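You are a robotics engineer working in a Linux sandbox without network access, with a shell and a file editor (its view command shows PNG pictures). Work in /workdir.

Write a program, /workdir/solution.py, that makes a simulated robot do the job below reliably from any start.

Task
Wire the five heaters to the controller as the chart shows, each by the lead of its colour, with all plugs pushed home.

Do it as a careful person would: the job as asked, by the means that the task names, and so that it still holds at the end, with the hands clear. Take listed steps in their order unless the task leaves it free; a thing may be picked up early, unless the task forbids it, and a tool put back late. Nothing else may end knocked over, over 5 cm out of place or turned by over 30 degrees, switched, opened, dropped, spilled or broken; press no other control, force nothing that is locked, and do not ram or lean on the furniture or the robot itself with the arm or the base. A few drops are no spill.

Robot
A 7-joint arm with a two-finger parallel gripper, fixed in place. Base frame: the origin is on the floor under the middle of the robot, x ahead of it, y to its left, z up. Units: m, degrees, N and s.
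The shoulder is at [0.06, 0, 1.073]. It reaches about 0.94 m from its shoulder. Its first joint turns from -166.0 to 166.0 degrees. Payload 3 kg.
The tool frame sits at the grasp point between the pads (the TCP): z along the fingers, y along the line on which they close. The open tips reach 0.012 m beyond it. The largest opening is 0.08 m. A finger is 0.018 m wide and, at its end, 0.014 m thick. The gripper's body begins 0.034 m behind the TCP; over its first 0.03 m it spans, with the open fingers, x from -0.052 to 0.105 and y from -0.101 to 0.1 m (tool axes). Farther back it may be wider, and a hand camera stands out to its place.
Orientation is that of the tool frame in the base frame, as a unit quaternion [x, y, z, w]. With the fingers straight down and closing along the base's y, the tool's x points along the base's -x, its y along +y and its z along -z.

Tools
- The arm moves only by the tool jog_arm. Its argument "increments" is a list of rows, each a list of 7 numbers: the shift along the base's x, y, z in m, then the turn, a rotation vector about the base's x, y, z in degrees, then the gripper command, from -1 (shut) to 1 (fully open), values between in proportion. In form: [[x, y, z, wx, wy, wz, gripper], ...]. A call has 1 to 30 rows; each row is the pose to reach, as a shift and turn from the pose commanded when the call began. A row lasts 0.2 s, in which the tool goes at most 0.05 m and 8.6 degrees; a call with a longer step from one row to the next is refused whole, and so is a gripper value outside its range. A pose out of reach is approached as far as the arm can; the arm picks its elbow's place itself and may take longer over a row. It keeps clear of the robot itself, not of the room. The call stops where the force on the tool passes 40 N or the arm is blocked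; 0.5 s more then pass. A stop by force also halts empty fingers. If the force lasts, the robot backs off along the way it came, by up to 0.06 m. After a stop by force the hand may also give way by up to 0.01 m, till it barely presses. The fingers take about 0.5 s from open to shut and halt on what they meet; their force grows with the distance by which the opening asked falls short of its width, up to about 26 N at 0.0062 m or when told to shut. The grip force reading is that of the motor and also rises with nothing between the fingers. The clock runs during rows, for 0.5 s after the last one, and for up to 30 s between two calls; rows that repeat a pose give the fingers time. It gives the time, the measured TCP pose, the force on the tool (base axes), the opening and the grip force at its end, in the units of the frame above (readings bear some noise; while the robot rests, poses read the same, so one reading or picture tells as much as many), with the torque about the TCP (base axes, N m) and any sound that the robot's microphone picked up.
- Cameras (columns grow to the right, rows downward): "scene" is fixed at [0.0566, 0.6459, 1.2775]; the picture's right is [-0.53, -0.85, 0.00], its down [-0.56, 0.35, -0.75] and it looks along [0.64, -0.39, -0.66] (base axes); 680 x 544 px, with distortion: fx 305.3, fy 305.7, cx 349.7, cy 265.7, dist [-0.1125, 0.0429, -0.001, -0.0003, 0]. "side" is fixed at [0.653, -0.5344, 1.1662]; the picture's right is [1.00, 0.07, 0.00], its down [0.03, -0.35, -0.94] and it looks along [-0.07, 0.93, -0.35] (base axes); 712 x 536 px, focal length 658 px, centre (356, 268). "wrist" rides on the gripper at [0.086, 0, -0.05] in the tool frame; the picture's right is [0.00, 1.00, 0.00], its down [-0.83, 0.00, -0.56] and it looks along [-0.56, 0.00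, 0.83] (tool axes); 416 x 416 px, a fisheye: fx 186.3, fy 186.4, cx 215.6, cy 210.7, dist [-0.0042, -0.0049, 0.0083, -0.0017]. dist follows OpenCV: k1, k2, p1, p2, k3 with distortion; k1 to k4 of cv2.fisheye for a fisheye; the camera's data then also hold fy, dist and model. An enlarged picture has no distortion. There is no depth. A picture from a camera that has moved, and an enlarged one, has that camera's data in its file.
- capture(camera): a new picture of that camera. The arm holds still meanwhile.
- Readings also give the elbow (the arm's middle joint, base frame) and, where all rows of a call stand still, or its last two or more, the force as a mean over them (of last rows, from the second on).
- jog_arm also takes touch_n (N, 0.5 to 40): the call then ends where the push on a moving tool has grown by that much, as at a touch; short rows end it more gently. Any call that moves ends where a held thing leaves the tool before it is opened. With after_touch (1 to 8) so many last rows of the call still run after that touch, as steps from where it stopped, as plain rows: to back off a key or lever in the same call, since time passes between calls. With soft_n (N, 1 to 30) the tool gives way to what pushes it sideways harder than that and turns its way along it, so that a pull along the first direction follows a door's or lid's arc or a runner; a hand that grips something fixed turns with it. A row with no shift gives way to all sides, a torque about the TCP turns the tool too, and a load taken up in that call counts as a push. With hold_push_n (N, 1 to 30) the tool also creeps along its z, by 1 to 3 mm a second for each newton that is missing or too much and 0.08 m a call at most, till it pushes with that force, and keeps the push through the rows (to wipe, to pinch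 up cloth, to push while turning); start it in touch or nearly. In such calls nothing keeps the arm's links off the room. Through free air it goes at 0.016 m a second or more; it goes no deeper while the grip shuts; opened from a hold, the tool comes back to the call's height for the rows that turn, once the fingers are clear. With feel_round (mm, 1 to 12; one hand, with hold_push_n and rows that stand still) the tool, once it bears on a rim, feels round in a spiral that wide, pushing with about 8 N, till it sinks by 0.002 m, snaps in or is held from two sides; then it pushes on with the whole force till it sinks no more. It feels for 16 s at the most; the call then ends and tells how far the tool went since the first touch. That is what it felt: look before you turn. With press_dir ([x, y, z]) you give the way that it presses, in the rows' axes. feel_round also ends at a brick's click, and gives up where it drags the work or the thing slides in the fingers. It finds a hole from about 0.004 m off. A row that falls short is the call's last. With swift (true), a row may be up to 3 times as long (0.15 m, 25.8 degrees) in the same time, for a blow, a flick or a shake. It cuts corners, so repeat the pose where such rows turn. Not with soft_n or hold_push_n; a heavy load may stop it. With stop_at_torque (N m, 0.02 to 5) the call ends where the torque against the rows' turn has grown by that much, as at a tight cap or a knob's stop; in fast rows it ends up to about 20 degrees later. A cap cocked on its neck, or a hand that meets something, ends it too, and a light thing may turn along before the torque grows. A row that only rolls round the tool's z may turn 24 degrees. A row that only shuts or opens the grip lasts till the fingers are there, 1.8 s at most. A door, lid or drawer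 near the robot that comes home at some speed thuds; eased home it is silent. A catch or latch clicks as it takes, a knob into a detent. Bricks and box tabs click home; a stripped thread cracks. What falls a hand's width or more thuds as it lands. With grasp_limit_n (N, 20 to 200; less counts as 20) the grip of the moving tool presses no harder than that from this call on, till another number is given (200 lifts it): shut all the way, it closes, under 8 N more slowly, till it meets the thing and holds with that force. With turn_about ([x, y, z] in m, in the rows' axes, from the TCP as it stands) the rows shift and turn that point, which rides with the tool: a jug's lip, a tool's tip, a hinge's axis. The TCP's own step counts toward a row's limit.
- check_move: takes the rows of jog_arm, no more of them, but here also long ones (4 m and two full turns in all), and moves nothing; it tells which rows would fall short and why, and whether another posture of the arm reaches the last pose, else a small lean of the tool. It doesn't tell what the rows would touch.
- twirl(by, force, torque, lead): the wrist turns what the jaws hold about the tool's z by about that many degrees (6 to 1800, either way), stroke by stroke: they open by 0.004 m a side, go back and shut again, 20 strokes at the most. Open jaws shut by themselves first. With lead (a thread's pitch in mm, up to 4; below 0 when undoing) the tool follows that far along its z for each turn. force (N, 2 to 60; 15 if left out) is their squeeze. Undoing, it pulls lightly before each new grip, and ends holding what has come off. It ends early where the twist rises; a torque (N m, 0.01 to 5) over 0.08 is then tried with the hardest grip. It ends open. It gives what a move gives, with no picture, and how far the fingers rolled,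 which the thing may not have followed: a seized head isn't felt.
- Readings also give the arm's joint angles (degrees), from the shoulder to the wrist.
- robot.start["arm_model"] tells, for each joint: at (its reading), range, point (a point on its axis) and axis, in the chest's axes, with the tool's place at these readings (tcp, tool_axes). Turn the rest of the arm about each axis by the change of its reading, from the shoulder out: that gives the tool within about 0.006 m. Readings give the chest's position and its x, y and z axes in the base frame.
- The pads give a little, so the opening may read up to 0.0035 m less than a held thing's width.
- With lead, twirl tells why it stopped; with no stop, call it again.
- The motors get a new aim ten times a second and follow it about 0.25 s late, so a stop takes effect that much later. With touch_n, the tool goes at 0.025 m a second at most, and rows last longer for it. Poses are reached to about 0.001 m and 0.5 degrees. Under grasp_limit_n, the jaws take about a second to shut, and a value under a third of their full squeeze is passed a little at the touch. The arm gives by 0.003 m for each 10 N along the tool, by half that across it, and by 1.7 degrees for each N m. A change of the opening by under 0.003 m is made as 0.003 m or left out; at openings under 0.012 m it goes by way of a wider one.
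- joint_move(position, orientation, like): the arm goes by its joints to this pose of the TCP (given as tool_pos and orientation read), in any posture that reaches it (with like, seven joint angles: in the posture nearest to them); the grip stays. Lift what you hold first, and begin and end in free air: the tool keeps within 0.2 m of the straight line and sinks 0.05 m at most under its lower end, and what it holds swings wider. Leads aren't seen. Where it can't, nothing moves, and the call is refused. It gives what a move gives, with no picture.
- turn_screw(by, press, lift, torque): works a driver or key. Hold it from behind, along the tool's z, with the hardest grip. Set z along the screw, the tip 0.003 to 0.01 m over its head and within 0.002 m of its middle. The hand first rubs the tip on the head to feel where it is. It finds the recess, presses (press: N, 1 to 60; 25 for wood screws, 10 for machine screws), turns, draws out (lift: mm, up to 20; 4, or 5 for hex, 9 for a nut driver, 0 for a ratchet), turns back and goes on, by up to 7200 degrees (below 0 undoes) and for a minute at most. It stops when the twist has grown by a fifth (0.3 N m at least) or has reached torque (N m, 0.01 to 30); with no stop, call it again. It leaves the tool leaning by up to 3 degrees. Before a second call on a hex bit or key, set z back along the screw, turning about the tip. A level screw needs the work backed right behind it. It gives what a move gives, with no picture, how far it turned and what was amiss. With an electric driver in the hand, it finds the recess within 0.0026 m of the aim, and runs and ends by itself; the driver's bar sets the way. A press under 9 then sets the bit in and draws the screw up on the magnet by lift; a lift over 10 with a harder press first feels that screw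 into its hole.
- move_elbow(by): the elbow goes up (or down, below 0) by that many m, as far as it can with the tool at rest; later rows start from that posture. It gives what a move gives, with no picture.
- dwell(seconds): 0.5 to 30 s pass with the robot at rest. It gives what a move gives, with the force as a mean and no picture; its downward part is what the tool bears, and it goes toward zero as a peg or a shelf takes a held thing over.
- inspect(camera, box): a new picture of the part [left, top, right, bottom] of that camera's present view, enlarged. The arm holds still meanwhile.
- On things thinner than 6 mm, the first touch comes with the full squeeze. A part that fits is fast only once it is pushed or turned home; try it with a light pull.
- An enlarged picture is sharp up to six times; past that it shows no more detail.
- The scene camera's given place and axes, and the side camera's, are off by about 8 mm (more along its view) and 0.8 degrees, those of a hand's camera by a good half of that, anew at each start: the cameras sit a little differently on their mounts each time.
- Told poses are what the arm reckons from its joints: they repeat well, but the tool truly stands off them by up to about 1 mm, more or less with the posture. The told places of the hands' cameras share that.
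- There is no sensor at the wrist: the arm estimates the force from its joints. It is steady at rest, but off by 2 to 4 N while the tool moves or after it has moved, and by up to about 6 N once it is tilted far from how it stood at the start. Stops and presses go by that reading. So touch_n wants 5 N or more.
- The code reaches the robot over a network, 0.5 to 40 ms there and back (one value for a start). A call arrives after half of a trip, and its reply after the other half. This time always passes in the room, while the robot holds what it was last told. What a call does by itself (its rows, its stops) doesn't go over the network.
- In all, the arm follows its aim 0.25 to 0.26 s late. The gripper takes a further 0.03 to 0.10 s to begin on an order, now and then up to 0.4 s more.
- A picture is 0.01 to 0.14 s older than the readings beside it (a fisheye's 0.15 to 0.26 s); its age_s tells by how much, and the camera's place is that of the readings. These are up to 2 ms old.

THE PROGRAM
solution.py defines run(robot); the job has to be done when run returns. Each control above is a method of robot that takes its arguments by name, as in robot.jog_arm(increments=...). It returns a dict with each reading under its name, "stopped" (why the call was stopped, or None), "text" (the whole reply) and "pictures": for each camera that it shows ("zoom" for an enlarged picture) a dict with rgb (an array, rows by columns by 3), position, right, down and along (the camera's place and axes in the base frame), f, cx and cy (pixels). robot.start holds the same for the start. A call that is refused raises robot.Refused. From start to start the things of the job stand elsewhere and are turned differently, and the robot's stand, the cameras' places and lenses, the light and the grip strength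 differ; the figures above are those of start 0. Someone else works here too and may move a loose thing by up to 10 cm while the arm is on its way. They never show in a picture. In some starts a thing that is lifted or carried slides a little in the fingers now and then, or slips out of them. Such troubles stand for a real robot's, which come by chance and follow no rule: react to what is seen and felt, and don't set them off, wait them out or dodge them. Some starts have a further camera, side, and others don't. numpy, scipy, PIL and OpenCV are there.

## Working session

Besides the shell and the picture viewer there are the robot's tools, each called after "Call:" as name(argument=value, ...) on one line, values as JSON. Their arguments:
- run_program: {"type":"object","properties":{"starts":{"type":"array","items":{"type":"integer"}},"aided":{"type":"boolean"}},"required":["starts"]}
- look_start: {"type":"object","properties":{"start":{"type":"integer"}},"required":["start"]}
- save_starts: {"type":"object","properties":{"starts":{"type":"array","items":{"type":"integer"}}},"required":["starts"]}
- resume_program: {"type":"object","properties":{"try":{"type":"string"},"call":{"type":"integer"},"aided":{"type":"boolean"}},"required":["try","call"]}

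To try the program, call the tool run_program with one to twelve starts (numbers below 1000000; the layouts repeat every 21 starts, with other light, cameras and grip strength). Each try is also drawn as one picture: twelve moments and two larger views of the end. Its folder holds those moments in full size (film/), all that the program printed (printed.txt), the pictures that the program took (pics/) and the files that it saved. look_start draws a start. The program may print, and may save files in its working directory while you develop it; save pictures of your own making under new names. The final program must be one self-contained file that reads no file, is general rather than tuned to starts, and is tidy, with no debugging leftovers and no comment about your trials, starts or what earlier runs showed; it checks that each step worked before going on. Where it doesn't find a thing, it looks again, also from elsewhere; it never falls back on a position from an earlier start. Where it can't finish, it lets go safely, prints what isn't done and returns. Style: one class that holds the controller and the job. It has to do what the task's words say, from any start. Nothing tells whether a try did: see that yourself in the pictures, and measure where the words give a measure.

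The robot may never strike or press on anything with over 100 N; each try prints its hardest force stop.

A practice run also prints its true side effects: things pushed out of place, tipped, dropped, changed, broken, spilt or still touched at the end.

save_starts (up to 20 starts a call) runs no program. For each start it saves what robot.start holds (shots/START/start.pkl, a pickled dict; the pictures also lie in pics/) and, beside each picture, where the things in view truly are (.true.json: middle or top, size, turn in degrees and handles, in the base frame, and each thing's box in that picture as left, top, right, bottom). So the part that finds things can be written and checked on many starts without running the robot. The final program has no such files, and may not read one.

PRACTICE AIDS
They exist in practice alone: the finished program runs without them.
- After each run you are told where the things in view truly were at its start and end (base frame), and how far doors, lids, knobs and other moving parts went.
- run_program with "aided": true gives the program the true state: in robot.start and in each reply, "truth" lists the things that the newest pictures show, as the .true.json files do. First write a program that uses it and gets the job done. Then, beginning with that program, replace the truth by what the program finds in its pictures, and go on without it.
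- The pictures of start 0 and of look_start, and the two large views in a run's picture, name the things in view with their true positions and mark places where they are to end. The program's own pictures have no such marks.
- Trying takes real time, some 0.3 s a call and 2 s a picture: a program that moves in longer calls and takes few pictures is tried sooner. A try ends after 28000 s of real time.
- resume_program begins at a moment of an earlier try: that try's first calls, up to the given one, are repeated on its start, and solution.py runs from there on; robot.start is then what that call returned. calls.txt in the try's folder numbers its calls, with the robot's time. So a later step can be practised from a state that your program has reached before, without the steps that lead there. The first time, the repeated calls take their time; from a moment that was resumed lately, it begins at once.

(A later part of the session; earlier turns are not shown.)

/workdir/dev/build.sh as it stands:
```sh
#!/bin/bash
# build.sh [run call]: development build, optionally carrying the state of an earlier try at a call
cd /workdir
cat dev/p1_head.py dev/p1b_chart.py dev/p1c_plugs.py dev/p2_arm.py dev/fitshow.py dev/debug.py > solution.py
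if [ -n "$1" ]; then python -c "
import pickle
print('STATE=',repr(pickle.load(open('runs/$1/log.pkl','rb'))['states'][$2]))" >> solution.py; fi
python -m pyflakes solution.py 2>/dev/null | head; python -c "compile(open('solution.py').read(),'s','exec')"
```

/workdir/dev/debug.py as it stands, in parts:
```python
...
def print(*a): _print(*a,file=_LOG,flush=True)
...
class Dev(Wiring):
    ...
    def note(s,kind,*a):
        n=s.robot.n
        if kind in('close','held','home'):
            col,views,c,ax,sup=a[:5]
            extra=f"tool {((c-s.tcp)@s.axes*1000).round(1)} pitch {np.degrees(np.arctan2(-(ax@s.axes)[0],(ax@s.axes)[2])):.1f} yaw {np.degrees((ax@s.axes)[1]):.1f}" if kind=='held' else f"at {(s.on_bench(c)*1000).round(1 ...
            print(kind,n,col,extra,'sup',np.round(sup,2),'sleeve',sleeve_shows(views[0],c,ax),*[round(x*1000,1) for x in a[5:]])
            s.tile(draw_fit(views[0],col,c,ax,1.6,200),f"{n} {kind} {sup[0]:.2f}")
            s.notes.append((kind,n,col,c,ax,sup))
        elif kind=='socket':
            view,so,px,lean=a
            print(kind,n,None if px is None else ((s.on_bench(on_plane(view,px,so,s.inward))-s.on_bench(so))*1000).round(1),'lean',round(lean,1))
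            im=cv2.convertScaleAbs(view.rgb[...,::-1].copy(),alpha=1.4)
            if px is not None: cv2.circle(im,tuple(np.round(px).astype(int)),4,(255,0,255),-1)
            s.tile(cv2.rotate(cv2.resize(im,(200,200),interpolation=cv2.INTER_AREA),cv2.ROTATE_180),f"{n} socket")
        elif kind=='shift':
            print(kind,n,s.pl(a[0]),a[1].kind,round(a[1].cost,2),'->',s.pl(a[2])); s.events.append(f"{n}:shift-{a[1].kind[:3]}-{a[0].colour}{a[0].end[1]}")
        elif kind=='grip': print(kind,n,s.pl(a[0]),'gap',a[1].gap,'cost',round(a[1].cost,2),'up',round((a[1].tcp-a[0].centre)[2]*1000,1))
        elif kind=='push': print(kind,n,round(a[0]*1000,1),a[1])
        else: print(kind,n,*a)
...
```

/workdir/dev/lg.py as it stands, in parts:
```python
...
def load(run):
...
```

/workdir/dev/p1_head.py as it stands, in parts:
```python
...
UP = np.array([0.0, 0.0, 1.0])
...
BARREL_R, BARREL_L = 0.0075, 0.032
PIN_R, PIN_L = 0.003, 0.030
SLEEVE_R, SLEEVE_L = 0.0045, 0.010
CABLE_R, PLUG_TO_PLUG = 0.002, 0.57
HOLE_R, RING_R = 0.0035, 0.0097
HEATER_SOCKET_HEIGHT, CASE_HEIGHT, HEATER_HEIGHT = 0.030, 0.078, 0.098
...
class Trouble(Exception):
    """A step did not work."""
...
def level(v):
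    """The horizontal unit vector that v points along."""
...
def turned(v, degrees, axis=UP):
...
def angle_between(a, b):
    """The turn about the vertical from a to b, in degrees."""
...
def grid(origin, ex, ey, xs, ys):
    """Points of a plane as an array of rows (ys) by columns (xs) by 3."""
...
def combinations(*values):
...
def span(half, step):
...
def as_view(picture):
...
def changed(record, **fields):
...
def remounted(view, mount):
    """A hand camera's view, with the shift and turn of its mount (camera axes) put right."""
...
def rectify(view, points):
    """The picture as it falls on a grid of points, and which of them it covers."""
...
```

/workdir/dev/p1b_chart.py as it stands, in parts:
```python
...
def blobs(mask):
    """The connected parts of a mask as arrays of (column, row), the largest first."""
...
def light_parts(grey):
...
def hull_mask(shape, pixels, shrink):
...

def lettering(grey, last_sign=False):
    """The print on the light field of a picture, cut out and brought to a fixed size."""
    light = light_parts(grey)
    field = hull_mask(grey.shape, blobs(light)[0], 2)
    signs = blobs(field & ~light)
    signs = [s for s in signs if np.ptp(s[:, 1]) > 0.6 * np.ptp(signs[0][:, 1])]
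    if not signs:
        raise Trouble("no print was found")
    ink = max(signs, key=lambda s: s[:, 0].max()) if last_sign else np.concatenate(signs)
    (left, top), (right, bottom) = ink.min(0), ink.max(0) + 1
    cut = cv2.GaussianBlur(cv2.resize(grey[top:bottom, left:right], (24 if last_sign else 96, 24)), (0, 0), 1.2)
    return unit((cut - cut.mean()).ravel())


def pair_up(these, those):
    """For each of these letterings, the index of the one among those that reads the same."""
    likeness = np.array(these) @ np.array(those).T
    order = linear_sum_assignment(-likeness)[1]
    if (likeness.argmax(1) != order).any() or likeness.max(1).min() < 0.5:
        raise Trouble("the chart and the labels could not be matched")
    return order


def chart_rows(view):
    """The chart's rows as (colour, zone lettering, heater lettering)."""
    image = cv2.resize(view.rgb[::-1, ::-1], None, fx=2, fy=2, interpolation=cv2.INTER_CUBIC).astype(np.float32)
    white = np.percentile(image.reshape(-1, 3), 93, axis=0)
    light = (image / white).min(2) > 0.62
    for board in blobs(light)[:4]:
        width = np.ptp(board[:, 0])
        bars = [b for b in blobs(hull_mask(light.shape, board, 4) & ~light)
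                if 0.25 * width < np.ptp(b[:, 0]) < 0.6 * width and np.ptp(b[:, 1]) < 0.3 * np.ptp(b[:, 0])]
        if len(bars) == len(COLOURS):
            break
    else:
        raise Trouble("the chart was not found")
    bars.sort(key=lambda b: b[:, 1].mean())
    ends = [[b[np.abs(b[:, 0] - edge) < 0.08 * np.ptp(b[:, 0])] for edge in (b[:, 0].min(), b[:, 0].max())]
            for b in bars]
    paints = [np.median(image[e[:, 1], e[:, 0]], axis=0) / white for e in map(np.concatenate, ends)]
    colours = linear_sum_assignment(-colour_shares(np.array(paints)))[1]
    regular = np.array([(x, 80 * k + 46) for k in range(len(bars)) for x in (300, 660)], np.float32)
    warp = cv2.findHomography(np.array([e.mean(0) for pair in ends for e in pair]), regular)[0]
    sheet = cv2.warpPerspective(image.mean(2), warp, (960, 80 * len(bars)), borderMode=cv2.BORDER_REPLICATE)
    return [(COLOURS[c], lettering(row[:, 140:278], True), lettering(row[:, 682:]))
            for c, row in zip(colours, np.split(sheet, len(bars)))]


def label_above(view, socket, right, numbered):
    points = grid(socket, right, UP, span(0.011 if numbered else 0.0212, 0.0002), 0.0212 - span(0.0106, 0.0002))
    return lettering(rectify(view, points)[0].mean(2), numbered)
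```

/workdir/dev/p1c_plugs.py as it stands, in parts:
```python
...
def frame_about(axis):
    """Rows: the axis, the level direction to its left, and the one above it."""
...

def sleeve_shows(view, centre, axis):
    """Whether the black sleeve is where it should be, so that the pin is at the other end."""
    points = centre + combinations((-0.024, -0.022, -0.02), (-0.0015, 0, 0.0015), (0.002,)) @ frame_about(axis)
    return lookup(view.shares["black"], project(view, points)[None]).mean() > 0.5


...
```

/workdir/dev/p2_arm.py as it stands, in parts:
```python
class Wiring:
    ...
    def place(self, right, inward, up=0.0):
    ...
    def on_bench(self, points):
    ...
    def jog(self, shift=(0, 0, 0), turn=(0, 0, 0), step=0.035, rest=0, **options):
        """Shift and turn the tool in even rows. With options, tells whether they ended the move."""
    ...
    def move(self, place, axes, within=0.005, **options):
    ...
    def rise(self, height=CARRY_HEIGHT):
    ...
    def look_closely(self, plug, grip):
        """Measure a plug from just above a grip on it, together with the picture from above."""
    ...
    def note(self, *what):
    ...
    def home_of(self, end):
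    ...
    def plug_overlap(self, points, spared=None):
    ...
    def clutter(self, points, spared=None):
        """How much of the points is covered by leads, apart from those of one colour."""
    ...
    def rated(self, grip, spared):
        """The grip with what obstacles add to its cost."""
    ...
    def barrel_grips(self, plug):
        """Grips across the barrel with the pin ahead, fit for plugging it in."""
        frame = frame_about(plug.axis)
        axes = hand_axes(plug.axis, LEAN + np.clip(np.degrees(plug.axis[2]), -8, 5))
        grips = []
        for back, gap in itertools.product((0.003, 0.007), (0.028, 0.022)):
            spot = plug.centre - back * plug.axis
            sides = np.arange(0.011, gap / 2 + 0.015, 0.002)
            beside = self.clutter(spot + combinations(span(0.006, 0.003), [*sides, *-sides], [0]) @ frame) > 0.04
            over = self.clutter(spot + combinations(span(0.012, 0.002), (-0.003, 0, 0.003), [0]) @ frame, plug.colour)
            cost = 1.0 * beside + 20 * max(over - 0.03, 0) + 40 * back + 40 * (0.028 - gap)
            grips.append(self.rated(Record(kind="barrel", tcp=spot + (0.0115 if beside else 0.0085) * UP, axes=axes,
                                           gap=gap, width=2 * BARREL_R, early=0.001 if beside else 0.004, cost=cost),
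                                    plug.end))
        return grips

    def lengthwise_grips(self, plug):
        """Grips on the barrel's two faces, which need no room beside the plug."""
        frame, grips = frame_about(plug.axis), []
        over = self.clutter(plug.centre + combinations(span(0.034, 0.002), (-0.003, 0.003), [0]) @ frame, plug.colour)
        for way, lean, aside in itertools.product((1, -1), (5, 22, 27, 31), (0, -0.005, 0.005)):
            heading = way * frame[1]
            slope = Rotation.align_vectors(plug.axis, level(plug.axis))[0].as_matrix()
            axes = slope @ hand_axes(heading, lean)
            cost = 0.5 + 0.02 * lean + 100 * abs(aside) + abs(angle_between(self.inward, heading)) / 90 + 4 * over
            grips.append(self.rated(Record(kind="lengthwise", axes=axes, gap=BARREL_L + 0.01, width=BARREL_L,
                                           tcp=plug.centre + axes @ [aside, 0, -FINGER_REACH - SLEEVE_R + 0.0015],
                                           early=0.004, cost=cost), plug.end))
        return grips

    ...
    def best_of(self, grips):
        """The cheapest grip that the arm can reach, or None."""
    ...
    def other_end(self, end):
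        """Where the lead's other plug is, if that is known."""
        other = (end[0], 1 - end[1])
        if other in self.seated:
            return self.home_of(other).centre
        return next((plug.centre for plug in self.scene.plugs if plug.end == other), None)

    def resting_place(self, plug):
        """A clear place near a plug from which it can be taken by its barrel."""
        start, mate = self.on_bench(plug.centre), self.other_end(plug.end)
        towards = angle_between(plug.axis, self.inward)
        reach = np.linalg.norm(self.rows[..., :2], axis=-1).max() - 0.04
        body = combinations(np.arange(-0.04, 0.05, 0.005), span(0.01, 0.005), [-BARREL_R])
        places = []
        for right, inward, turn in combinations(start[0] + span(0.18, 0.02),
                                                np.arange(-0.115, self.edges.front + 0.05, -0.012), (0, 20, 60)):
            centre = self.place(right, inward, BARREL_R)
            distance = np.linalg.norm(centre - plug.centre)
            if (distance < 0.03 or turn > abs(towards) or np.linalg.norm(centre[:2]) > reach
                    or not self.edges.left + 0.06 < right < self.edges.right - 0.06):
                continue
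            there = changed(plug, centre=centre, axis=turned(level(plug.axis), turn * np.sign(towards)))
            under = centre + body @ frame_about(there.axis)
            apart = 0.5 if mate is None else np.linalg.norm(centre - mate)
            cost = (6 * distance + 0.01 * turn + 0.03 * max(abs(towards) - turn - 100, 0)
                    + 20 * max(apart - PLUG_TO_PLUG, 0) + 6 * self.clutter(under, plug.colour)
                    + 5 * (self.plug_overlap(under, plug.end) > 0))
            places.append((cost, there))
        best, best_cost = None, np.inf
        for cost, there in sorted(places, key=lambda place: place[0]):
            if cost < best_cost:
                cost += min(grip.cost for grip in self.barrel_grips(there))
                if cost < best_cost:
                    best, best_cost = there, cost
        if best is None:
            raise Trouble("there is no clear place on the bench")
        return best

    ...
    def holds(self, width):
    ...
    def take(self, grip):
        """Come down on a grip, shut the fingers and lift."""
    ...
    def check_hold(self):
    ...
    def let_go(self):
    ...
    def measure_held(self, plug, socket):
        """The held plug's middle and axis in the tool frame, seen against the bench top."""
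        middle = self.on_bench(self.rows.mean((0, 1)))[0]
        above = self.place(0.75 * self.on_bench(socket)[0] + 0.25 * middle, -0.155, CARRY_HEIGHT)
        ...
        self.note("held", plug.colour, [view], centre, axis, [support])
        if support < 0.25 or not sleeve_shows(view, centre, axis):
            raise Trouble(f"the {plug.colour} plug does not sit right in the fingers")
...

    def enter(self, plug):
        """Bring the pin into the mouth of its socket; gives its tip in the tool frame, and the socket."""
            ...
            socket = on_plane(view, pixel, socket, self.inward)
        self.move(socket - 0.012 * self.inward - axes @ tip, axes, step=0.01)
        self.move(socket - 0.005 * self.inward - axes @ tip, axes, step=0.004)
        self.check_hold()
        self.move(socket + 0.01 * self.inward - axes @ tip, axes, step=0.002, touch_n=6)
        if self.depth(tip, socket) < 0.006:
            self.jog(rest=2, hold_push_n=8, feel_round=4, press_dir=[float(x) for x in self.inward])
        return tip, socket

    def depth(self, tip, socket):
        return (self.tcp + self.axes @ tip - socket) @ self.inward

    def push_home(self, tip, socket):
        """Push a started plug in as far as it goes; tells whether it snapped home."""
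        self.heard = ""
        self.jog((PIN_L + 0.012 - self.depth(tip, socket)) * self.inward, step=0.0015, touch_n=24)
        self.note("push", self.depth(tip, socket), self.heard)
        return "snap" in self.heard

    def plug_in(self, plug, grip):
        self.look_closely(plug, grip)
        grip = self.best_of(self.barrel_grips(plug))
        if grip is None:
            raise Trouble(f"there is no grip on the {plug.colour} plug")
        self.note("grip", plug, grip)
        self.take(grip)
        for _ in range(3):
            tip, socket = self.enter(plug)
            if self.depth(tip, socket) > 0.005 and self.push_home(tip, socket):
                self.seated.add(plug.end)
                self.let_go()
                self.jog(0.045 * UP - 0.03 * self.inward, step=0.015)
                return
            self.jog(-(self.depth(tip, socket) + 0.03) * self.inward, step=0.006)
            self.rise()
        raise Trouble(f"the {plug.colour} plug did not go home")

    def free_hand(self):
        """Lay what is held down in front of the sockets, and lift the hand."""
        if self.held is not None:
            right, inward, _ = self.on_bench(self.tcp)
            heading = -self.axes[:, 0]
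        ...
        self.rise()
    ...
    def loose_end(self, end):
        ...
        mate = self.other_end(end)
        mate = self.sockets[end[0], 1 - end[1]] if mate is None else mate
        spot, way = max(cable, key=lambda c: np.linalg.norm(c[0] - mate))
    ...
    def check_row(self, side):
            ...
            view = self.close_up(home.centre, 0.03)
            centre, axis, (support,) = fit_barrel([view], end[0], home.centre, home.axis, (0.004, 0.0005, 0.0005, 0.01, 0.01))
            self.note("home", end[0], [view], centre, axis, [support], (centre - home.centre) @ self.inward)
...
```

View /workdir/m.jpg

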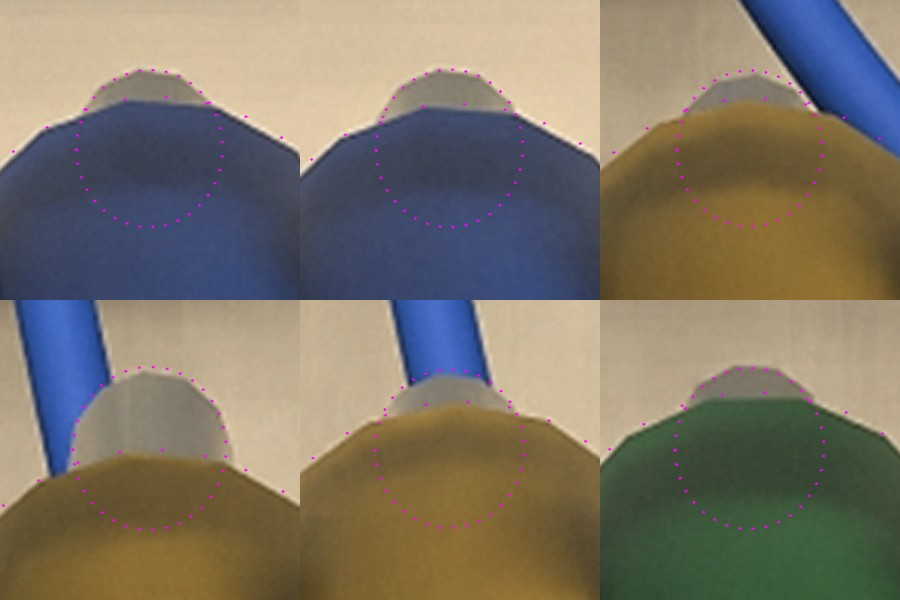

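```bash
cd /workdir; grep -n -A14 '^shift 469' runs/013_start0/log.txt | cut -c1-330; grep -A12 '^shift 54' runs/013_start0/log.txt | cut -c1-200; grep -A8 '^grip 300' runs/013_start0/log.txt | cut -c1-200
```

```text
367:shift 469 green0 [-67, -140, 6] 112 lengthwise 2.37 -> green0 [-107, -127, 7] 92
368-   #470 t596.6 d[-1.1, 0.3, -44.5] w[0, 0, 3]  p[-68.1, -136.7, 43.4] F[0, 1, 0] g0.0418 q[19, 45, 34, 113, -46, 31, 17] 
369-   #471 t598.7 d[-0.6, -0.1, -21.7] w[0, 0, 0] {'touch_n': 6} p[-69.1, -136.3, 23.3] F[0, 0, 4] g0.0422 q[21, 47, 32, 112, -47, 29, 18] 
370-   #472 t600.0 d[0.0, 0.0, 0.0] w[0, 0, 0]  p[-69.1, -136.0, 23.8] F[-1, 0, 4] g0.031 q[21, 47, 32, 112, -47, 29, 18] 
371-   #473 t601.1 d[0.0, 0.0, 54.2] w[0, 0, 0]  p[-68.7, -136.9, 76.1] F[1, 0, 1] g0.031 q[17, 41, 37, 115, -42, 33, 15] 
372-   #474 t602.3 d[-38.8, 14.5, 0.0] w[0, 0, -20]  p[-101.1, -121.0, 75.4] F[13, 2, -1] g0.031 q[27, 41, 31, 110, -40, 34, 38] 
373-Trying again: the arm fell short.
374-   #475 t603.1 d[0.0, -9.0, 0.0] w[-3, 4, 0]  p[-100.0, -129.4, 74.9] F[12, 3, -1] g0.031 q[25, 42, 34, 109, -35, 40, 33] 
375-   #476 t604.2 d[-1.1, -0.6, -32.9] w[0, 0, 0]  p[-102.3, -130.4, 43.3] F[14, 3, 1] g0.031 q[26, 46, 32, 108, -39, 38, 36] 
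376-   #477 t606.5 d[1.2, 0.4, -26.3] w[0, 0, 0] {'touch_n': 6} p[-97.2, -128.5, 23.7] F[8, 2, 1] g0.031 q[27, 48, 30, 106, -40, 37, 37] ["stopped in row 9: the force on the tool changed by as much as was asked; the commanded pose now lies on the row's line, as far along as the tool got"]
377-   #478 t608.6 d[0.0, 0.0, 0.0] w[0, 0, 0]  p[-94.9, -127.6, 23.9] F[2, 1, 2] g0.0422 q[28, 48, 30, 106, -40, 37, 37] 
378-   #479 t609.8 d[0.0, 0.0, 54.1] w[0, 0, 0]  p[-101.1, -130.0, 77.1] F[0, 0, -1] g0.0418 q[25, 42, 34, 109, -36, 40, 34] 
379-=== look from call 479 seated 7
380-   #480 t611.7 d[-38.7, -62.7, 157.4] w[-6, 6, -2]  p[-140.9, -192.6, 235.0] F[0, 1, 0] g0.08 q[16, 22, 50, 114, -16, 61, 29] 
381-   #482 t614.5 d[304.1, -0.1, -0.5] w[0, 0, 0]  p[164.2, -192.9, 234.6] F[-1, 1, 1] g0.08 q[-6, 16, 41, 117, -14, 60, -3] 
shift 54 yellow1 [354, -22, 7] -85 lengthwise 1.67 -> yellow1 [354, -115, 7] -85
   #55 t56.5 d[-2.1, 0.3, -42.3] w[-8, 4, -10]  p[354.6, -27.8, 43.0] F[0, 0, 2] g0.0418 q[24, 57, -4, 81, 30, 24, -53] 
   #56 t58.7 d[-0.3, -0.2, -21.8] w[0, 0, 0] {'touch_n': 6} p[353.6, -27.5, 23.0] F[-2, 0, 4] g0.0422 q[23, 60, -3, 79, 30, 23, -54] 
   #57 t60.0 d[0.0, 0.0, 0.0] w[0, 0, 0]  p[353.7, -27.5, 24.2] F[-1, 1, 5] g0.031 q[23, 60, -3, 80, 30, 23, -55] 
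   #58 t61.1 d[0.0, 0.0, 53.8] w[0, 0, 0]  p[353.1, -28.2, 75.1] F[0, 1, 0] g0.031 q[24, 53, -4, 84, 29, 26, -53] 
   #59 t62.6 d[0.6, -92.0, 0.0] w[0, 0, 0]  p[354.1, -120.2, 74.5] F[0, 0, 1] g0.031 q[18, 42, 1, 105, 36, 16, -65] 
   #60 t63.5 d[-0.4, -0.1, -25.1] w[0, 0, 0]  p[354.0, -120.5, 50.2] F[0, 0, 2] g0.031 q[16, 45, 3, 104, 37, 14, -67] 
   #61 t65.8 d[-0.3, 0.3, -25.8] w[0, 0, 0] {'touch_n': 6} p[354.2, -119.6, 24.4] F[0, 0, 1] g0.031 q[15, 48, 4, 102, 38, 12, -68] 
   #62 t67.2 d[0.0, 0.0, 0.0] w[0, 0, 0]  p[354.2, -119.5, 24.3] F[0, 0, 1] g0.0418 q[16, 48, 3, 102, 37, 13, -68] 
   #63 t68.3 d[0.0, 0.0, 53.7] w[0, 0, 0]  p[353.2, -120.2, 77.7] F[0, 0, 0] g0.0418 q[18, 41, 1, 106, 35, 16, -64] 
=== look from call 63 seated 0
   #64 t70.4 d[113.0, -72.6, 156.8] w[-21, 22, -5]  p[466.7, -192.8, 235.2] F[0, 0, 1] g0.08 q[25, 37, -23, 83, 9, 69, -43] 
   #66 t73.2 d[-303.5, 0.1, -0.7] w[0, 0, 0]  p[163.3, -192.2, 234.0] F[1, 0, 1] g0.08 q[47, 13, -16, 117, 2, 58, -14] 
grip 300 black1 [488, -148, 7] -85 gap 0.028 cost 0.12 up 8.6
   #301 t355.7 d[1.5, 0.2, -43.3] w[1, 1, -1]  p[485.8, -148.2, 37.7] F[-1, 0, 0] g0.0285 q[43, 64, -40, 87, 34, 29, 38] 
   #302 t357.9 d[-0.4, -0.2, -21.7] w[0, 0, 0] {'touch_n': 6} p[485.2, -148.4, 15.9] F[-1, 0, 2] g0.0285 q[42, 67, -39, 85, 34, 28, 38] 
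   #303 t359.2 d[0.0, 0.0, 0.0] w[0, 0, 0]  p[485.1, -148.5, 16.0] F[-2, 0, 2] g0.0136 q[42, 67, -39, 86, 34, 28, 38] 
   #304 t360.5 d[0.0, 0.0, 62.0] w[0, 0, 0]  p[484.8, -148.7, 78.2] F[-1, 0, 0] g0.0136 q[46, 60, -43, 89, 33, 32, 37] 
   #305 t363.8 d[-152.1, -6.3, -0.2] w[-1, 29, 84]  p[332.9, -154.4, 78.4] F[0, 1, 0] g0.0136 q[36, 43, -20, 99, 16, 46, -36] 
held 306 black tool [-2.  -0.2 10.2] pitch 68.5 yaw -0.0 sup [0.55] sleeve True
   #307 t366.2 d[55.3, 68.2, -46.6] w[19, -19, 0]  p[388.1, -86.3, 30.9] F[-2, 1, 2] g0.0136 q[20, 53, -3, 90, 35, 21, -58] 
socket 308 [-0.2  0.  -1.5] lean 21.5
```

```bash
cd /workdir; python - <<'E'
s=open('dev/p1b_chart.py').read()
a=s.index('def lettering'); b=s.index('def chart_rows')
s=s[:a]+'''def lettering(grey, last_sign=False):
    """The print on the light field of a picture, cut out with a narrow margin."""
    light = light_parts(grey)
    field = hull_mask(grey.shape, blobs(light)[0], 2)
    signs = blobs(field & ~light)
    signs = [s for s in signs if np.ptp(s[:, 1]) > 0.4 * np.ptp(signs[0][:, 1])]
    if not signs:
        raise Trouble("no print was found")
    ink = max(signs, key=lambda s: s[:, 0].max()) if last_sign else np.concatenate(signs)
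    (left, top), (right, bottom) = np.maximum(ink.min(0) - 3, 0), ink.max(0) + 4
    return grey[top:bottom, left:right]


def likeness(word, label):
    """How well a cut-out word matches the print that fills a label."""
    room = np.array(label.shape[::-1])
    scores = []
    for stretch, fill in combinations(np.geomspace(0.8, 1.25, 7), np.geomspace(0.62, 1.0, 20)):
        size = np.array(word.shape[::-1]) * [stretch, 1]
        size = (size * fill / (size / room).max()).astype(int)
        pattern = cv2.GaussianBlur(cv2.resize(word, size.tolist(), interpolation=cv2.INTER_AREA), (0, 0), 1.0)
        scores.append(cv2.matchTemplate(label, pattern, cv2.TM_CCOEFF_NORMED).max())
    return max(scores)


def pair_up(words, labels):
    """For each word of the chart, the index of the label that reads the same."""
    scores = np.array([[likeness(word, label) for label in labels] for word in words])
    order = linear_sum_assignment(-scores)[1]
    if (scores.argmax(1) != order).any() or scores.max(1).min() < 0.6:
        raise Trouble("the chart and the labels could not be matched")
    return order


'''+s[b:]
a=s.index('def label_above')
s=s[:a]+'''def label_above(view, socket, right, numbered):
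    step = 0.0004
    points = grid(socket, right, UP, span(0.011 if numbered else 0.023, step), 0.0212 - span(0.0106, step))
    return cv2.GaussianBlur(rectify(view, points)[0].mean(2), (0, 0), 0.7)
'''
open('dev/p1b_chart.py','w').write(s)
E
cat > dev/c2.py <<'E'
import sys,time; sys.path.insert(0,'/workdir')
for f in ('p1_head','p1b_chart','p1c_plugs'): exec(open(f'/workdir/dev/{f}.py').read())
from dev.lg import *
def test(name,chart,fr,S,right):
    rows=chart_rows(as_view(chart['pic'])); t=time.time()
    for k in (0,1):
        lab=[label_above(fr[k],s,right,k==0) for s in S[k]]
        Lk=np.array([[likeness(x[1+k],l) for l in lab] for x in rows]); srt=np.sort(Lk,1)
        print(name,''.join(x[0][:2] for x in rows),Lk.argmax(1),srt[:,-1].round(2),(srt[:,-1]-srt[:,-2]).round(2),round(time.time()-t,1))
for r in sys.argv[1:]:
    log,st=load(r)
    if r.startswith('005'):
        S=st['S']; pics=[l for l in log if l['tag']==''][-8:]
        test(r,[l for l in log if l['tag']=='chart'][0],[remounted(as_view(pics[k]['pic']),st['mount']) for k in (0,4)],S,level(S[1,4]-S[0,0]))
    else:
        from dev.lg import _U
        states=_U(open(f'runs/{r}/log.pkl','rb')).load()['states']
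        L=[l for l in log if l['n']<=min(list(states)+[999])][-3:]
        test(r,L[2],[remounted(as_view(L[1-k]['pic']),st['mount']) for k in (0,1)],st['rows'],st['right'])
E
python dev/c2.py 013_start5 013_start0 005_start{0,4,8,14,16,18}
```

```text
013_start5 reyeblgrbl [0 1 2 3 4] [0.96 0.94 0.96 0.97 0.96] [0.04 0.22 0.17 0.2  0.32] 1.0
013_start5 reyeblgrbl [1 2 0 4 3] [0.83 0.95 0.96 0.96 0.94] [0.37 0.44 0.6  0.26 0.48] 2.2
013_start0 reyeblgrbl [0 1 2 3 4] [0.97 0.97 0.96 0.96 0.97] [0.14 0.25 0.24 0.24 0.3 ] 1.0
013_start0 reyeblgrbl [1 2 0 4 3] [0.95 0.96 0.98 0.97 0.97] [0.56 0.51 0.57 0.18 0.43] 2.1
005_start0 reyeblgrbl [0 1 2 3 4] [0.96 0.94 0.95 0.97 0.96] [0.15 0.21 0.26 0.24 0.31] 0.9
005_start0 reyeblgrbl [1 2 0 4 3] [0.94 0.97 0.97 0.96 0.97] [0.55 0.51 0.55 0.16 0.43] 2.0
005_start4 reyeblgrbl [0 1 2 3 4] [0.96 0.96 0.97 0.96 0.97] [0.09 0.24 0.21 0.22 0.26] 0.9
005_start4 reyeblgrbl [1 2 0 4 3] [0.93 0.98 0.98 0.97 0.97] [0.49 0.52 0.59 0.18 0.44] 2.0
005_start8 reyeblgrbl [0 1 2 3 4] [0.95 0.96 0.97 0.96 0.97] [0.11 0.23 0.23 0.24 0.34] 0.9
005_start8 reyeblgrbl [1 2 0 4 3] [0.95 0.97 0.98 0.98 0.95] [0.5  0.49 0.58 0.21 0.41] 2.1
005_start14 reyeblgrbl [0 1 2 3 4] [0.96 0.96 0.94 0.96 0.94] [0.13 0.24 0.26 0.23 0.31] 0.9
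005_start14 reyeblgrbl [1 2 0 4 3] [0.93 0.96 0.96 0.98 0.97] [0.5  0.5  0.6  0.19 0.44] 2.0
005_start16 reyeblgrbl [0 1 2 3 4] [0.96 0.97 0.96 0.96 0.95] [0.08 0.24 0.19 0.2  0.28] 1.0
005_start16 reyeblgrbl [1 2 0 4 3] [0.96 0.97 0.97 0.97 0.94] [0.52 0.5  0.59 0.2  0.44] 2.1
005_start18 reyeblgrbl [0 1 2 3 4] [0.96 0.96 0.97 0.97 0.96] [0.08 0.21 0.22 0.22 0.28] 0.9
005_start18 reyeblgrbl [1 2 0 4 3] [0.93 0.95 0.95 0.98 0.95] [0.48 0.5  0.59 0.2  0.41] 2.1
```

```bash
cd /workdir; python - <<'E'
s=open('dev/p1b_chart.py').read()
s=s.replace('''    order = linear_sum_assignment(-scores)[1]
    if (scores.argmax(1) != order).any() or scores.max(1).min() < 0.6:
        raise Trouble("the chart and the labels could not be matched")
    return order
''','''    orders = np.array(list(itertools.permutations(range(len(labels)))))
    fits = scores[np.arange(len(words)), orders]
    second, best = fits.sum(1).argsort()[-2:]
    if fits[best].min() < 0.6 or fits[best].sum() - fits[second].sum() < 0.12:
        raise Trouble("the chart and the labels could not be matched")
    return orders[best]
''')
open('dev/p1b_chart.py','w').write(s)

s=open('dev/p1_head.py').read()
s=s.replace("CABLE_R, PLUG_TO_PLUG = 0.002, 0.57\n","CABLE_R, CABLE_L = 0.002, 0.52\n")
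open('dev/p1_head.py','w').write(s)

s=open('dev/p2_arm.py').read()
# grips: both heights are on offer
a=s.index('        for back, gap in itertools.product((0.003, 0.007), (0.028, 0.022)):'); b=s.index('    def lengthwise_grips')
s=s[:a]+'''        for back, gap, high in itertools.product((0.003, 0.007), (0.028, 0.022), (False, True)):
            spot = plug.centre - back * plug.axis
            sides = np.arange(0.011, gap / 2 + 0.015, 0.002)
            if high or self.clutter(spot + combinations(span(0.006, 0.003), [*sides, *-sides], [0]) @ frame) < 0.04:
                over = spot + combinations(span(0.012, 0.002), (-0.003, 0, 0.003), [0]) @ frame
                cost = 1.0 * high + 20 * max(self.clutter(over, plug.colour) - 0.03, 0) + 40 * (back + 0.028 - gap)
                grips.append(self.rated(Record(kind="barrel", tcp=spot + (0.0115 if high else 0.0085) * UP, axes=axes,
                                               gap=gap, width=2 * BARREL_R, early=0.001 if high else 0.004, cost=cost),
                                        plug.end))
        return grips

'''+s[b:]
a=s.index('    def resting_place'); b=s.index('        best, best_cost = None, np.inf')
s=s[:a]+'''    def resting_place(self, plug):
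        """A clear place near a plug from which it can be taken by its barrel."""
        start, mate = self.on_bench(plug.centre), self.other_end(plug.end)
        anchored = (plug.colour, 1 - plug.end[1]) in self.seated
        towards = angle_between(plug.axis, self.inward)
        reach = np.linalg.norm(self.rows[..., :2], axis=-1).max() - 0.04
        body = combinations(np.arange(-0.04, 0.05, 0.005), span(0.01, 0.005), [-BARREL_R])
        places = []
        for right, inward, turn in combinations(start[0] + span(0.24, 0.02),
                                                np.arange(-0.14, self.edges.front + 0.05, -0.01), (0, 20, 60)):
            centre = self.place(right, inward, BARREL_R)
            distance = np.linalg.norm(centre - plug.centre)
            if (distance < 0.03 or turn > abs(towards) or np.linalg.norm(centre[:2]) > reach
                    or not self.edges.left + 0.06 < right < self.edges.right - 0.06):
                continue
            there = changed(plug, centre=centre, axis=turned(level(plug.axis), turn * np.sign(towards)))
            under = centre + body @ frame_about(there.axis)
            cost = (6 * distance + 0.01 * turn + 0.03 * max(abs(towards) - turn - 100, 0)
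                    + 6 * self.clutter(under, plug.colour) + 5 * (self.plug_overlap(under, plug.end) > 0))
            if mate is not None:
                before, after = (np.linalg.norm(root_of(p) - root_of(mate)) for p in (plug, there))
                cost += 300 * max(after - CABLE_L + 0.025, 0) if anchored else 10 * abs(after - before)
            places.append((cost, there))
'''+s[b:]
s=s.replace('''        """Where the lead's other plug is, if that is known."""
        other = (end[0], 1 - end[1])
        if other in self.seated:
            return self.home_of(other).centre
        return next((plug.centre for plug in self.scene.plugs if plug.end == other), None)''','''        """The lead's other plug, if its place is known."""
        other = (end[0], 1 - end[1])
        if other in self.seated:
            return self.home_of(other)
        return next((plug for plug in self.scene.plugs if plug.end == other), None)''')
s=s.replace("mate = self.sockets[end[0], 1 - end[1]] if mate is None else mate","mate = self.sockets[end[0], 1 - end[1]] if mate is None else mate.centre")
s=s.replace("if support < 0.25 or not sleeve_shows(view, centre, axis):","if support < 0.3 or not sleeve_shows(view, centre, axis):")
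a=s.index('        self.move(socket - 0.012 * self.inward - axes @ tip, axes, step=0.01)'); b=s.index('    def free_hand')
s=s[:a]+'''        self.move(socket - 0.012 * self.inward - axes @ tip, axes, step=0.01)
        self.check_hold()
        self.heard = ""
        self.move(socket - 0.006 * self.inward - axes @ tip, axes, step=0.004)
        self.move(socket + 0.016 * self.inward - axes @ tip, axes, step=0.002, touch_n=6)
        self.note("touch", self.depth(tip, socket))
        if self.depth(tip, socket) < 0.013:
            self.jog(rest=2, hold_push_n=8, feel_round=4, press_dir=[float(x) for x in self.inward])
            self.note("felt", self.depth(tip, socket))
        return tip, socket

    def depth(self, tip, socket):
        return (self.tcp + self.axes @ tip - socket) @ self.inward

    def push_home(self, tip, socket):
        """Push a started plug in as far as it goes; tells whether it snapped home."""
        for force in (26, 30, 34):
            if "snap" not in self.heard and self.holds(2 * BARREL_R):
                self.jog((PIN_L + 0.013 - self.depth(tip, socket)) * self.inward, step=0.0015, touch_n=force)
                self.note("push", self.depth(tip, socket), self.heard)
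        return "snap" in self.heard

    def leave_socket(self):
        self.let_go()
        self.jog(0.045 * UP - 0.03 * self.inward, step=0.015)

    def plug_in(self, plug, grip):
        self.look_closely(plug, grip)
        grip = self.best_of(self.barrel_grips(plug))
        if grip is None:
            raise Trouble(f"there is no grip on the {plug.colour} plug")
        self.note("grip", plug, grip)
        self.take(grip)
        for _ in range(3):
            tip, socket = self.enter(plug)
            if self.depth(tip, socket) > 0.013 and self.push_home(tip, socket):
                self.seated.add(plug.end)
                return self.leave_socket()
            self.jog(-(self.depth(tip, socket) + 0.03) * self.inward, step=0.006)
            self.rise()
        raise Trouble(f"the {plug.colour} plug did not go home")

'''+s[b:]
s=s.replace("(0.004, 0.0005, 0.0005, 0.01, 0.01))","(0.004, 0.0002, 1e-5, 0.002, 1e-4))")
open('dev/p2_arm.py','w').write(s)

s=open('dev/p1c_plugs.py').read()
s=s.replace('''def sleeve_shows(''','''def root_of(plug):
    """Where the cable leaves a plug."""
    return plug.centre - (BARREL_L / 2 + SLEEVE_L) * plug.axis


def sleeve_shows(''')
open('dev/p1c_plugs.py','w').write(s)
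s=open('dev/debug.py').read()
s=s.replace("        elif kind=='push':","        elif kind in('touch','felt'): print(kind,n,round(a[0]*1000,1),(s.on_bench(s.tcp)*1000).round(1))\n        elif kind=='push':")
open('dev/debug.py','w').write(s)
E
dev/build.sh
```

```text
(no output)
```

Call:
run_program(starts=[5,14,9,15])

```text
start 5: the program ran to its end; ended at 821 s after 639 calls; force stops 4, the hardest at 55 N; side effects: none; picture: runs/014_start5/film.png
truly, at the start (base frame, m): red lead middle [0.433, 0.299, 0.733]; red plug middle [0.234, 0.515, 0.737], turned -138.0 degrees; red plug middle [0.635, 0.085, 0.737], turned 43.0 degrees; yellow lead middle [0.516, 0.291, 0.733]; yellow plug middle [0.306, 0.497, 0.737], turned -136.0 degrees; yellow plug middle [0.726, 0.085, 0.737], turned 100.0 degrees; blue lead middle [0.494, 0.179, 0.733]; blue plug middle [0.263, 0.359, 0.737], turned 51.0 degrees; blue plug middle [0.714, -0.011, 0.737], turned -134.0 degrees; green lead middle [0.606, 0.321, 0.733]; green plug middle [0.396, 0.526, 0.737], turned 46.0 degrees; green plug middle [0.814, 0.113, 0.737], turned -135.0 degrees; black lead middle [0.405, 0.258, 0.733]; black plug middle [0.208, 0.475, 0.737], turned -137.0 degrees; black plug middle [0.612, 0.053, 0.737], turned 56.0 degrees
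truly, at the end (base frame, m): red lead middle [0.457, 0.328, 0.743]; red plug middle [0.407, 0.542, 0.766], turned -44.0 degrees; red plug middle [0.671, 0.278, 0.76], turned -180.0 degrees; yellow lead middle [0.499, 0.287, 0.741]; yellow plug middle [0.443, 0.506, 0.766], turned -37.0 degrees; yellow plug middle [0.712, 0.237, 0.76], turned -45.0 degrees; blue lead middle [0.467, 0.299, 0.744]; blue plug middle [0.477, 0.47, 0.766], turned 127.0 degrees; blue plug middle [0.63, 0.319, 0.76], turned -46.0 degrees; green lead middle [0.566, 0.225, 0.742]; green plug middle [0.513, 0.435, 0.766], turned 134.0 degrees; green plug middle [0.794, 0.155, 0.76], turned -59.0 degrees; black lead middle [0.539, 0.235, 0.743]; black plug middle [0.549, 0.4, 0.766], turned 131.0 degrees; black plug middle [0.753, 0.196, 0.76], turned 136.0 degrees
real 888 cpu 34 seated 10 ['53:shift-len-green0', '81:shift-len-green1', '108:there is no grip on the yellow plug', '360:shift-len-yellow1', '409:the arm was stopped in row 6: the force on the tool pass', '430:the arm was stopped in row 5: the force on the tool pass', '445:shift-len-green0', '447:something is under the fingers', '456:shift-cab-green0', '458:something is under the fingers', '467:shift-cab-green0', '469:something is under the fingers', '478:shift-cab-green0', '480:something is under the fingers', '489:shift-cab-green0', '491:something is under the fingers', '500:shift-cab-green0', '502:something is under the fingers', '512:the green plug is not where it was seen', '520:shift-cab-green0', '522:something is under the fingers', '533:shift-len-green0', '535:something is under the fingers', '544:shift-cab-green0', '547:the arm was stopped in row 1: the force on the tool pass', '593:shift-cab-red0', '598:the arm was stopped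 in row 3: the force on the tool pass']

start 14: the program ran to its end; ended at 587 s after 461 calls; force stops 1, the hardest at 45 N; side effects: none; picture: runs/014_start14/film.png
truly, at the start (base frame, m): red lead middle [0.509, 0.176, 0.733]; red plug middle [0.304, 0.386, 0.737], turned -136.0 degrees; red plug middle [0.717, -0.032, 0.737], turned 45.0 degrees; yellow lead middle [0.623, 0.281, 0.733]; yellow plug middle [0.402, 0.474, 0.737], turned -135.0 degrees; yellow plug middle [0.846, 0.089, 0.737], turned -140.0 degrees; blue lead middle [0.565, 0.07, 0.733]; blue plug middle [0.348, 0.268, 0.737], turned 49.0 degrees; blue plug middle [0.782, -0.129, 0.737], turned 50.0 degrees; green lead middle [0.721, 0.157, 0.733]; green plug middle [0.52, 0.372, 0.742], turned 58.0 degrees; green plug middle [0.926, -0.053, 0.737], turned -137.0 degrees; black lead middle [0.677, 0.112, 0.733]; black plug middle [0.462, 0.313, 0.737], turned -133.0 degrees; black plug middle [0.894, -0.087, 0.737], turned 48.0 degrees; scrap tray middle [0.141, 0.505, 0.745], turned -45.0 degrees
truly, at the end (base frame, m): red lead middle [0.556, 0.215, 0.743]; red plug middle [0.513, 0.436, 0.766], turned 134.0 degrees; red plug middle [0.777, 0.172, 0.76], turned 162.0 degrees; yellow lead middle [0.604, 0.172, 0.739]; yellow plug middle [0.549, 0.4, 0.766], turned 134.0 degrees; yellow plug middle [0.77, -0.064, 0.738], turned -149.0 degrees; blue lead middle [0.547, 0.187, 0.743]; blue plug middle [0.584, 0.365, 0.766], turned -36.0 degrees; blue plug middle [0.736, 0.213, 0.76], turned -45.0 degrees; green lead middle [0.693, 0.121, 0.74]; green plug middle [0.62, 0.329, 0.766], turned -44.0 degrees; green plug middle [0.9, 0.049, 0.76], turned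 -44.0 degrees; black lead middle [0.673, 0.058, 0.743]; black plug middle [0.655, 0.294, 0.766], turned -45.0 degrees; black plug middle [0.82, 0.017, 0.741], turned 1.0 degrees; blue sample cup middle [0.96, -0.278, 0.758], turned -45.0 degrees
    self.aim(middle, self.inward, -8, 0.33)
    ~~~~~~~~^^^^^^^^^^^^^^^^^^^^^^^^^^^^^^^
  File "solution.py", line 629, in aim
    self.move(target - axes @ (LENS + distance * LENS_AXES[2]), axes, within=0.15, rest=2)
    ~~~~~~~~~^^^^^^^^^^^^^^^^^^^^^^^^^^^^^^^^^^^^^^^^^^^^^^^^^^^^^^^^^^^^^^^^^^^^^^^^^^^^^
  File "solution.py", line 589, in move
    touched = self.jog(place - self.tcp, self.turn_to(axes), **options)
  File "solution.py", line 583, in jog
    raise Trouble("the arm was " + self.reading["stopped"])
<run_path>.Trouble: the arm was stopped in row 4: the force on the tool passed its limit at 45 N (the readings are from after the stop); the commanded pose is now the measured one

real 633 cpu 22 seated 9 ['52:shift-len-yellow1', '78:shift-len-green0', '105:shift-len-yellow0', '140:shift-len-green1', '426:something is under the fingers', '439:something is under the fingers', '450:shift-len-yellow1', '455:the arm fell short']

start 9: the program ran to its end; ended at 534 s after 436 calls; force stops 0; side effects: green lead a is still touched; red lead is still touched; picture: runs/014_start9/film.png
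truly, at the start (base frame, m): red lead middle [0.483, 0.422, 0.735]; red plug middle [0.244, 0.592, 0.737], turned -124.0 degrees; red plug middle [0.731, 0.267, 0.737], turned 58.0 degrees; yellow lead middle [0.526, 0.384, 0.733]; yellow plug middle [0.32, 0.591, 0.737], turned -126.0 degrees; yellow plug middle [0.721, 0.166, 0.737], turned 44.0 degrees; blue lead middle [0.437, 0.267, 0.733]; blue plug middle [0.223, 0.466, 0.737], turned 49.0 degrees; blue plug middle [0.601, 0.032, 0.737], turned -160.0 degrees; green lead middle [0.649, 0.305, 0.733]; green plug middle [0.448, 0.519, 0.737], turned 43.0 degrees; green plug middle [0.846, 0.088, 0.737], turned -138.0 degrees; black lead middle [0.532, 0.233, 0.733]; black plug middle [0.34, 0.455, 0.737], turned -140.0 degrees; black plug middle [0.726, 0.011, 0.737], turned 41.0 degrees; scrap tray middle [0.071, 0.646, 0.745], turned -45.0 degrees
truly, at the end (base frame, m): red lead middle [0.477, 0.372, 0.769]; red plug middle [0.443, 0.576, 0.766], turned -46.0 degrees; red plug middle [0.706, 0.313, 0.76], turned 152.0 degrees; yellow lead middle [0.52, 0.332, 0.742]; yellow plug middle [0.478, 0.542, 0.766], turned -45.0 degrees; yellow plug middle [0.747, 0.272, 0.76], turned -45.0 degrees; blue lead middle [0.483, 0.324, 0.761]; blue plug middle [0.513, 0.506, 0.766], turned -44.0 degrees; blue plug middle [0.665, 0.354, 0.76], turned -47.0 degrees; green lead middle [0.597, 0.252, 0.75]; green plug middle [0.37, 0.413, 0.79], turned -140.0 degrees; green plug middle [0.829, 0.19, 0.76], turned -48.0 degrees; black lead middle [0.55, 0.255, 0.737]; black plug middle [0.342, 0.449, 0.738], turned 44.0 degrees; black plug middle [0.788, 0.231, 0.76], turned -48.0 degrees; scrap tray middle [0.071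, 0.646, 0.745], turned -45.0 degrees
~~~~~~~~^^
  File "solution.py", line 1045, in free_hand
    self.lay_down(self.place(right, np.clip(inward, self.edges.front + 0.1, -0.13), 0.017),
    ~~~~~~~~~~~~~^^^^^^^^^^^^^^^^^^^^^^^^^^^^^^^^^^^^^^^^^^^^^^^^^^^^^^^^^^^^^^^^^^^^^^^^^^
                  hand_axes(heading, LEAN if self.held.kind == "barrel" else 0))
                  ^^^^^^^^^^^^^^^^^^^^^^^^^^^^^^^^^^^^^^^^^^^^^^^^^^^^^^^^^^^^^^
  File "solution.py", line 937, in lay_down
    self.move(np.append(place[:2], self.tcp[2]), axes, step=0.025)
    ~~~~~~~~~^^^^^^^^^^^^^^^^^^^^^^^^^^^^^^^^^^^^^^^^^^^^^^^^^^^^^
  File "solution.py", line 591, in move
    raise Trouble("the arm fell short")
<run_path>.Trouble: the arm fell short

real 567 cpu 23 seated 8 ['51:shift-len-red1', '76:shift-len-green0', '101:shift-len-yellow1', '127:shift-len-yellow0', '154:shift-len-green1', '406:something is under the fingers', '419:something is under the fingers', '430:shift-len-green0', '435:the arm fell short']

start 15: the program ran to its end; ended at 696 s after 540 calls; force stops 1, the hardest at 49 N; side effects: none; picture: runs/014_start15/film.png
truly, at the start (base frame, m): red lead middle [0.443, 0.457, 0.733]; red plug middle [0.272, 0.696, 0.737], turned -144.0 degrees; red plug middle [0.616, 0.22, 0.737], turned 36.0 degrees; yellow lead middle [0.552, 0.481, 0.733]; yellow plug middle [0.346, 0.69, 0.737], turned -135.0 degrees; yellow plug middle [0.721, 0.248, 0.738], turned 4.0 degrees; blue lead middle [0.509, 0.257, 0.733]; blue plug middle [0.303, 0.467, 0.737], turned 46.0 degrees; blue plug middle [0.714, 0.047, 0.737], turned 47.0 degrees; green lead middle [0.665, 0.385, 0.733]; green plug middle [0.476, 0.607, 0.737], turned 41.0 degrees;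 green plug middle [0.855, 0.164, 0.737], turned -140.0 degrees; black lead middle [0.607, 0.336, 0.733]; black plug middle [0.456, 0.581, 0.741], turned 36.0 degrees; black plug middle [0.811, 0.124, 0.737], turned -134.0 degrees
truly, at the end (base frame, m): red lead middle [0.499, 0.419, 0.745]; red plug middle [0.443, 0.647, 0.766], turned -43.0 degrees; red plug middle [0.706, 0.384, 0.76], turned -41.0 degrees; yellow lead middle [0.526, 0.394, 0.741]; yellow plug middle [0.478, 0.612, 0.766], turned 135.0 degrees; yellow plug middle [0.747, 0.343, 0.76], turned 136.0 degrees; blue lead middle [0.484, 0.391, 0.744]; blue plug middle [0.513, 0.577, 0.766], turned -23.0 degrees; blue plug middle [0.665, 0.425, 0.76], turned -46.0 degrees; green lead middle [0.597, 0.331, 0.748]; green plug middle [0.549, 0.541, 0.766], turned 137.0 degrees; green plug middle [0.829, 0.261, 0.76], turned 134.0 degrees; black lead middle [0.583, 0.329, 0.743]; black plug middle [0.584, 0.506, 0.766], turned -45.0 degrees; black plug middle [0.788, 0.302, 0.76], turned -49.0 degrees
real 753 cpu 30 seated 10 ['47:there is no grip on the green lead', '62:shift-len-black0', '66:the fingers did not take hold', '82:shift-len-yellow1', '107:shift-len-yellow0', '133:shift-len-green1', '219:shift-cab-green0', '221:something is under the fingers', '237:the black plug is not where it was seen', '409:shift-cab-green0', '411:something is under the fingers', '421:the black plug is not where it was seen', '429:shift-cab-green0', '434:the arm was stopped in row 7: the force on the tool pass', '447:shift-cab-black0', '472:the black plug sits askew in the fingers']
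```

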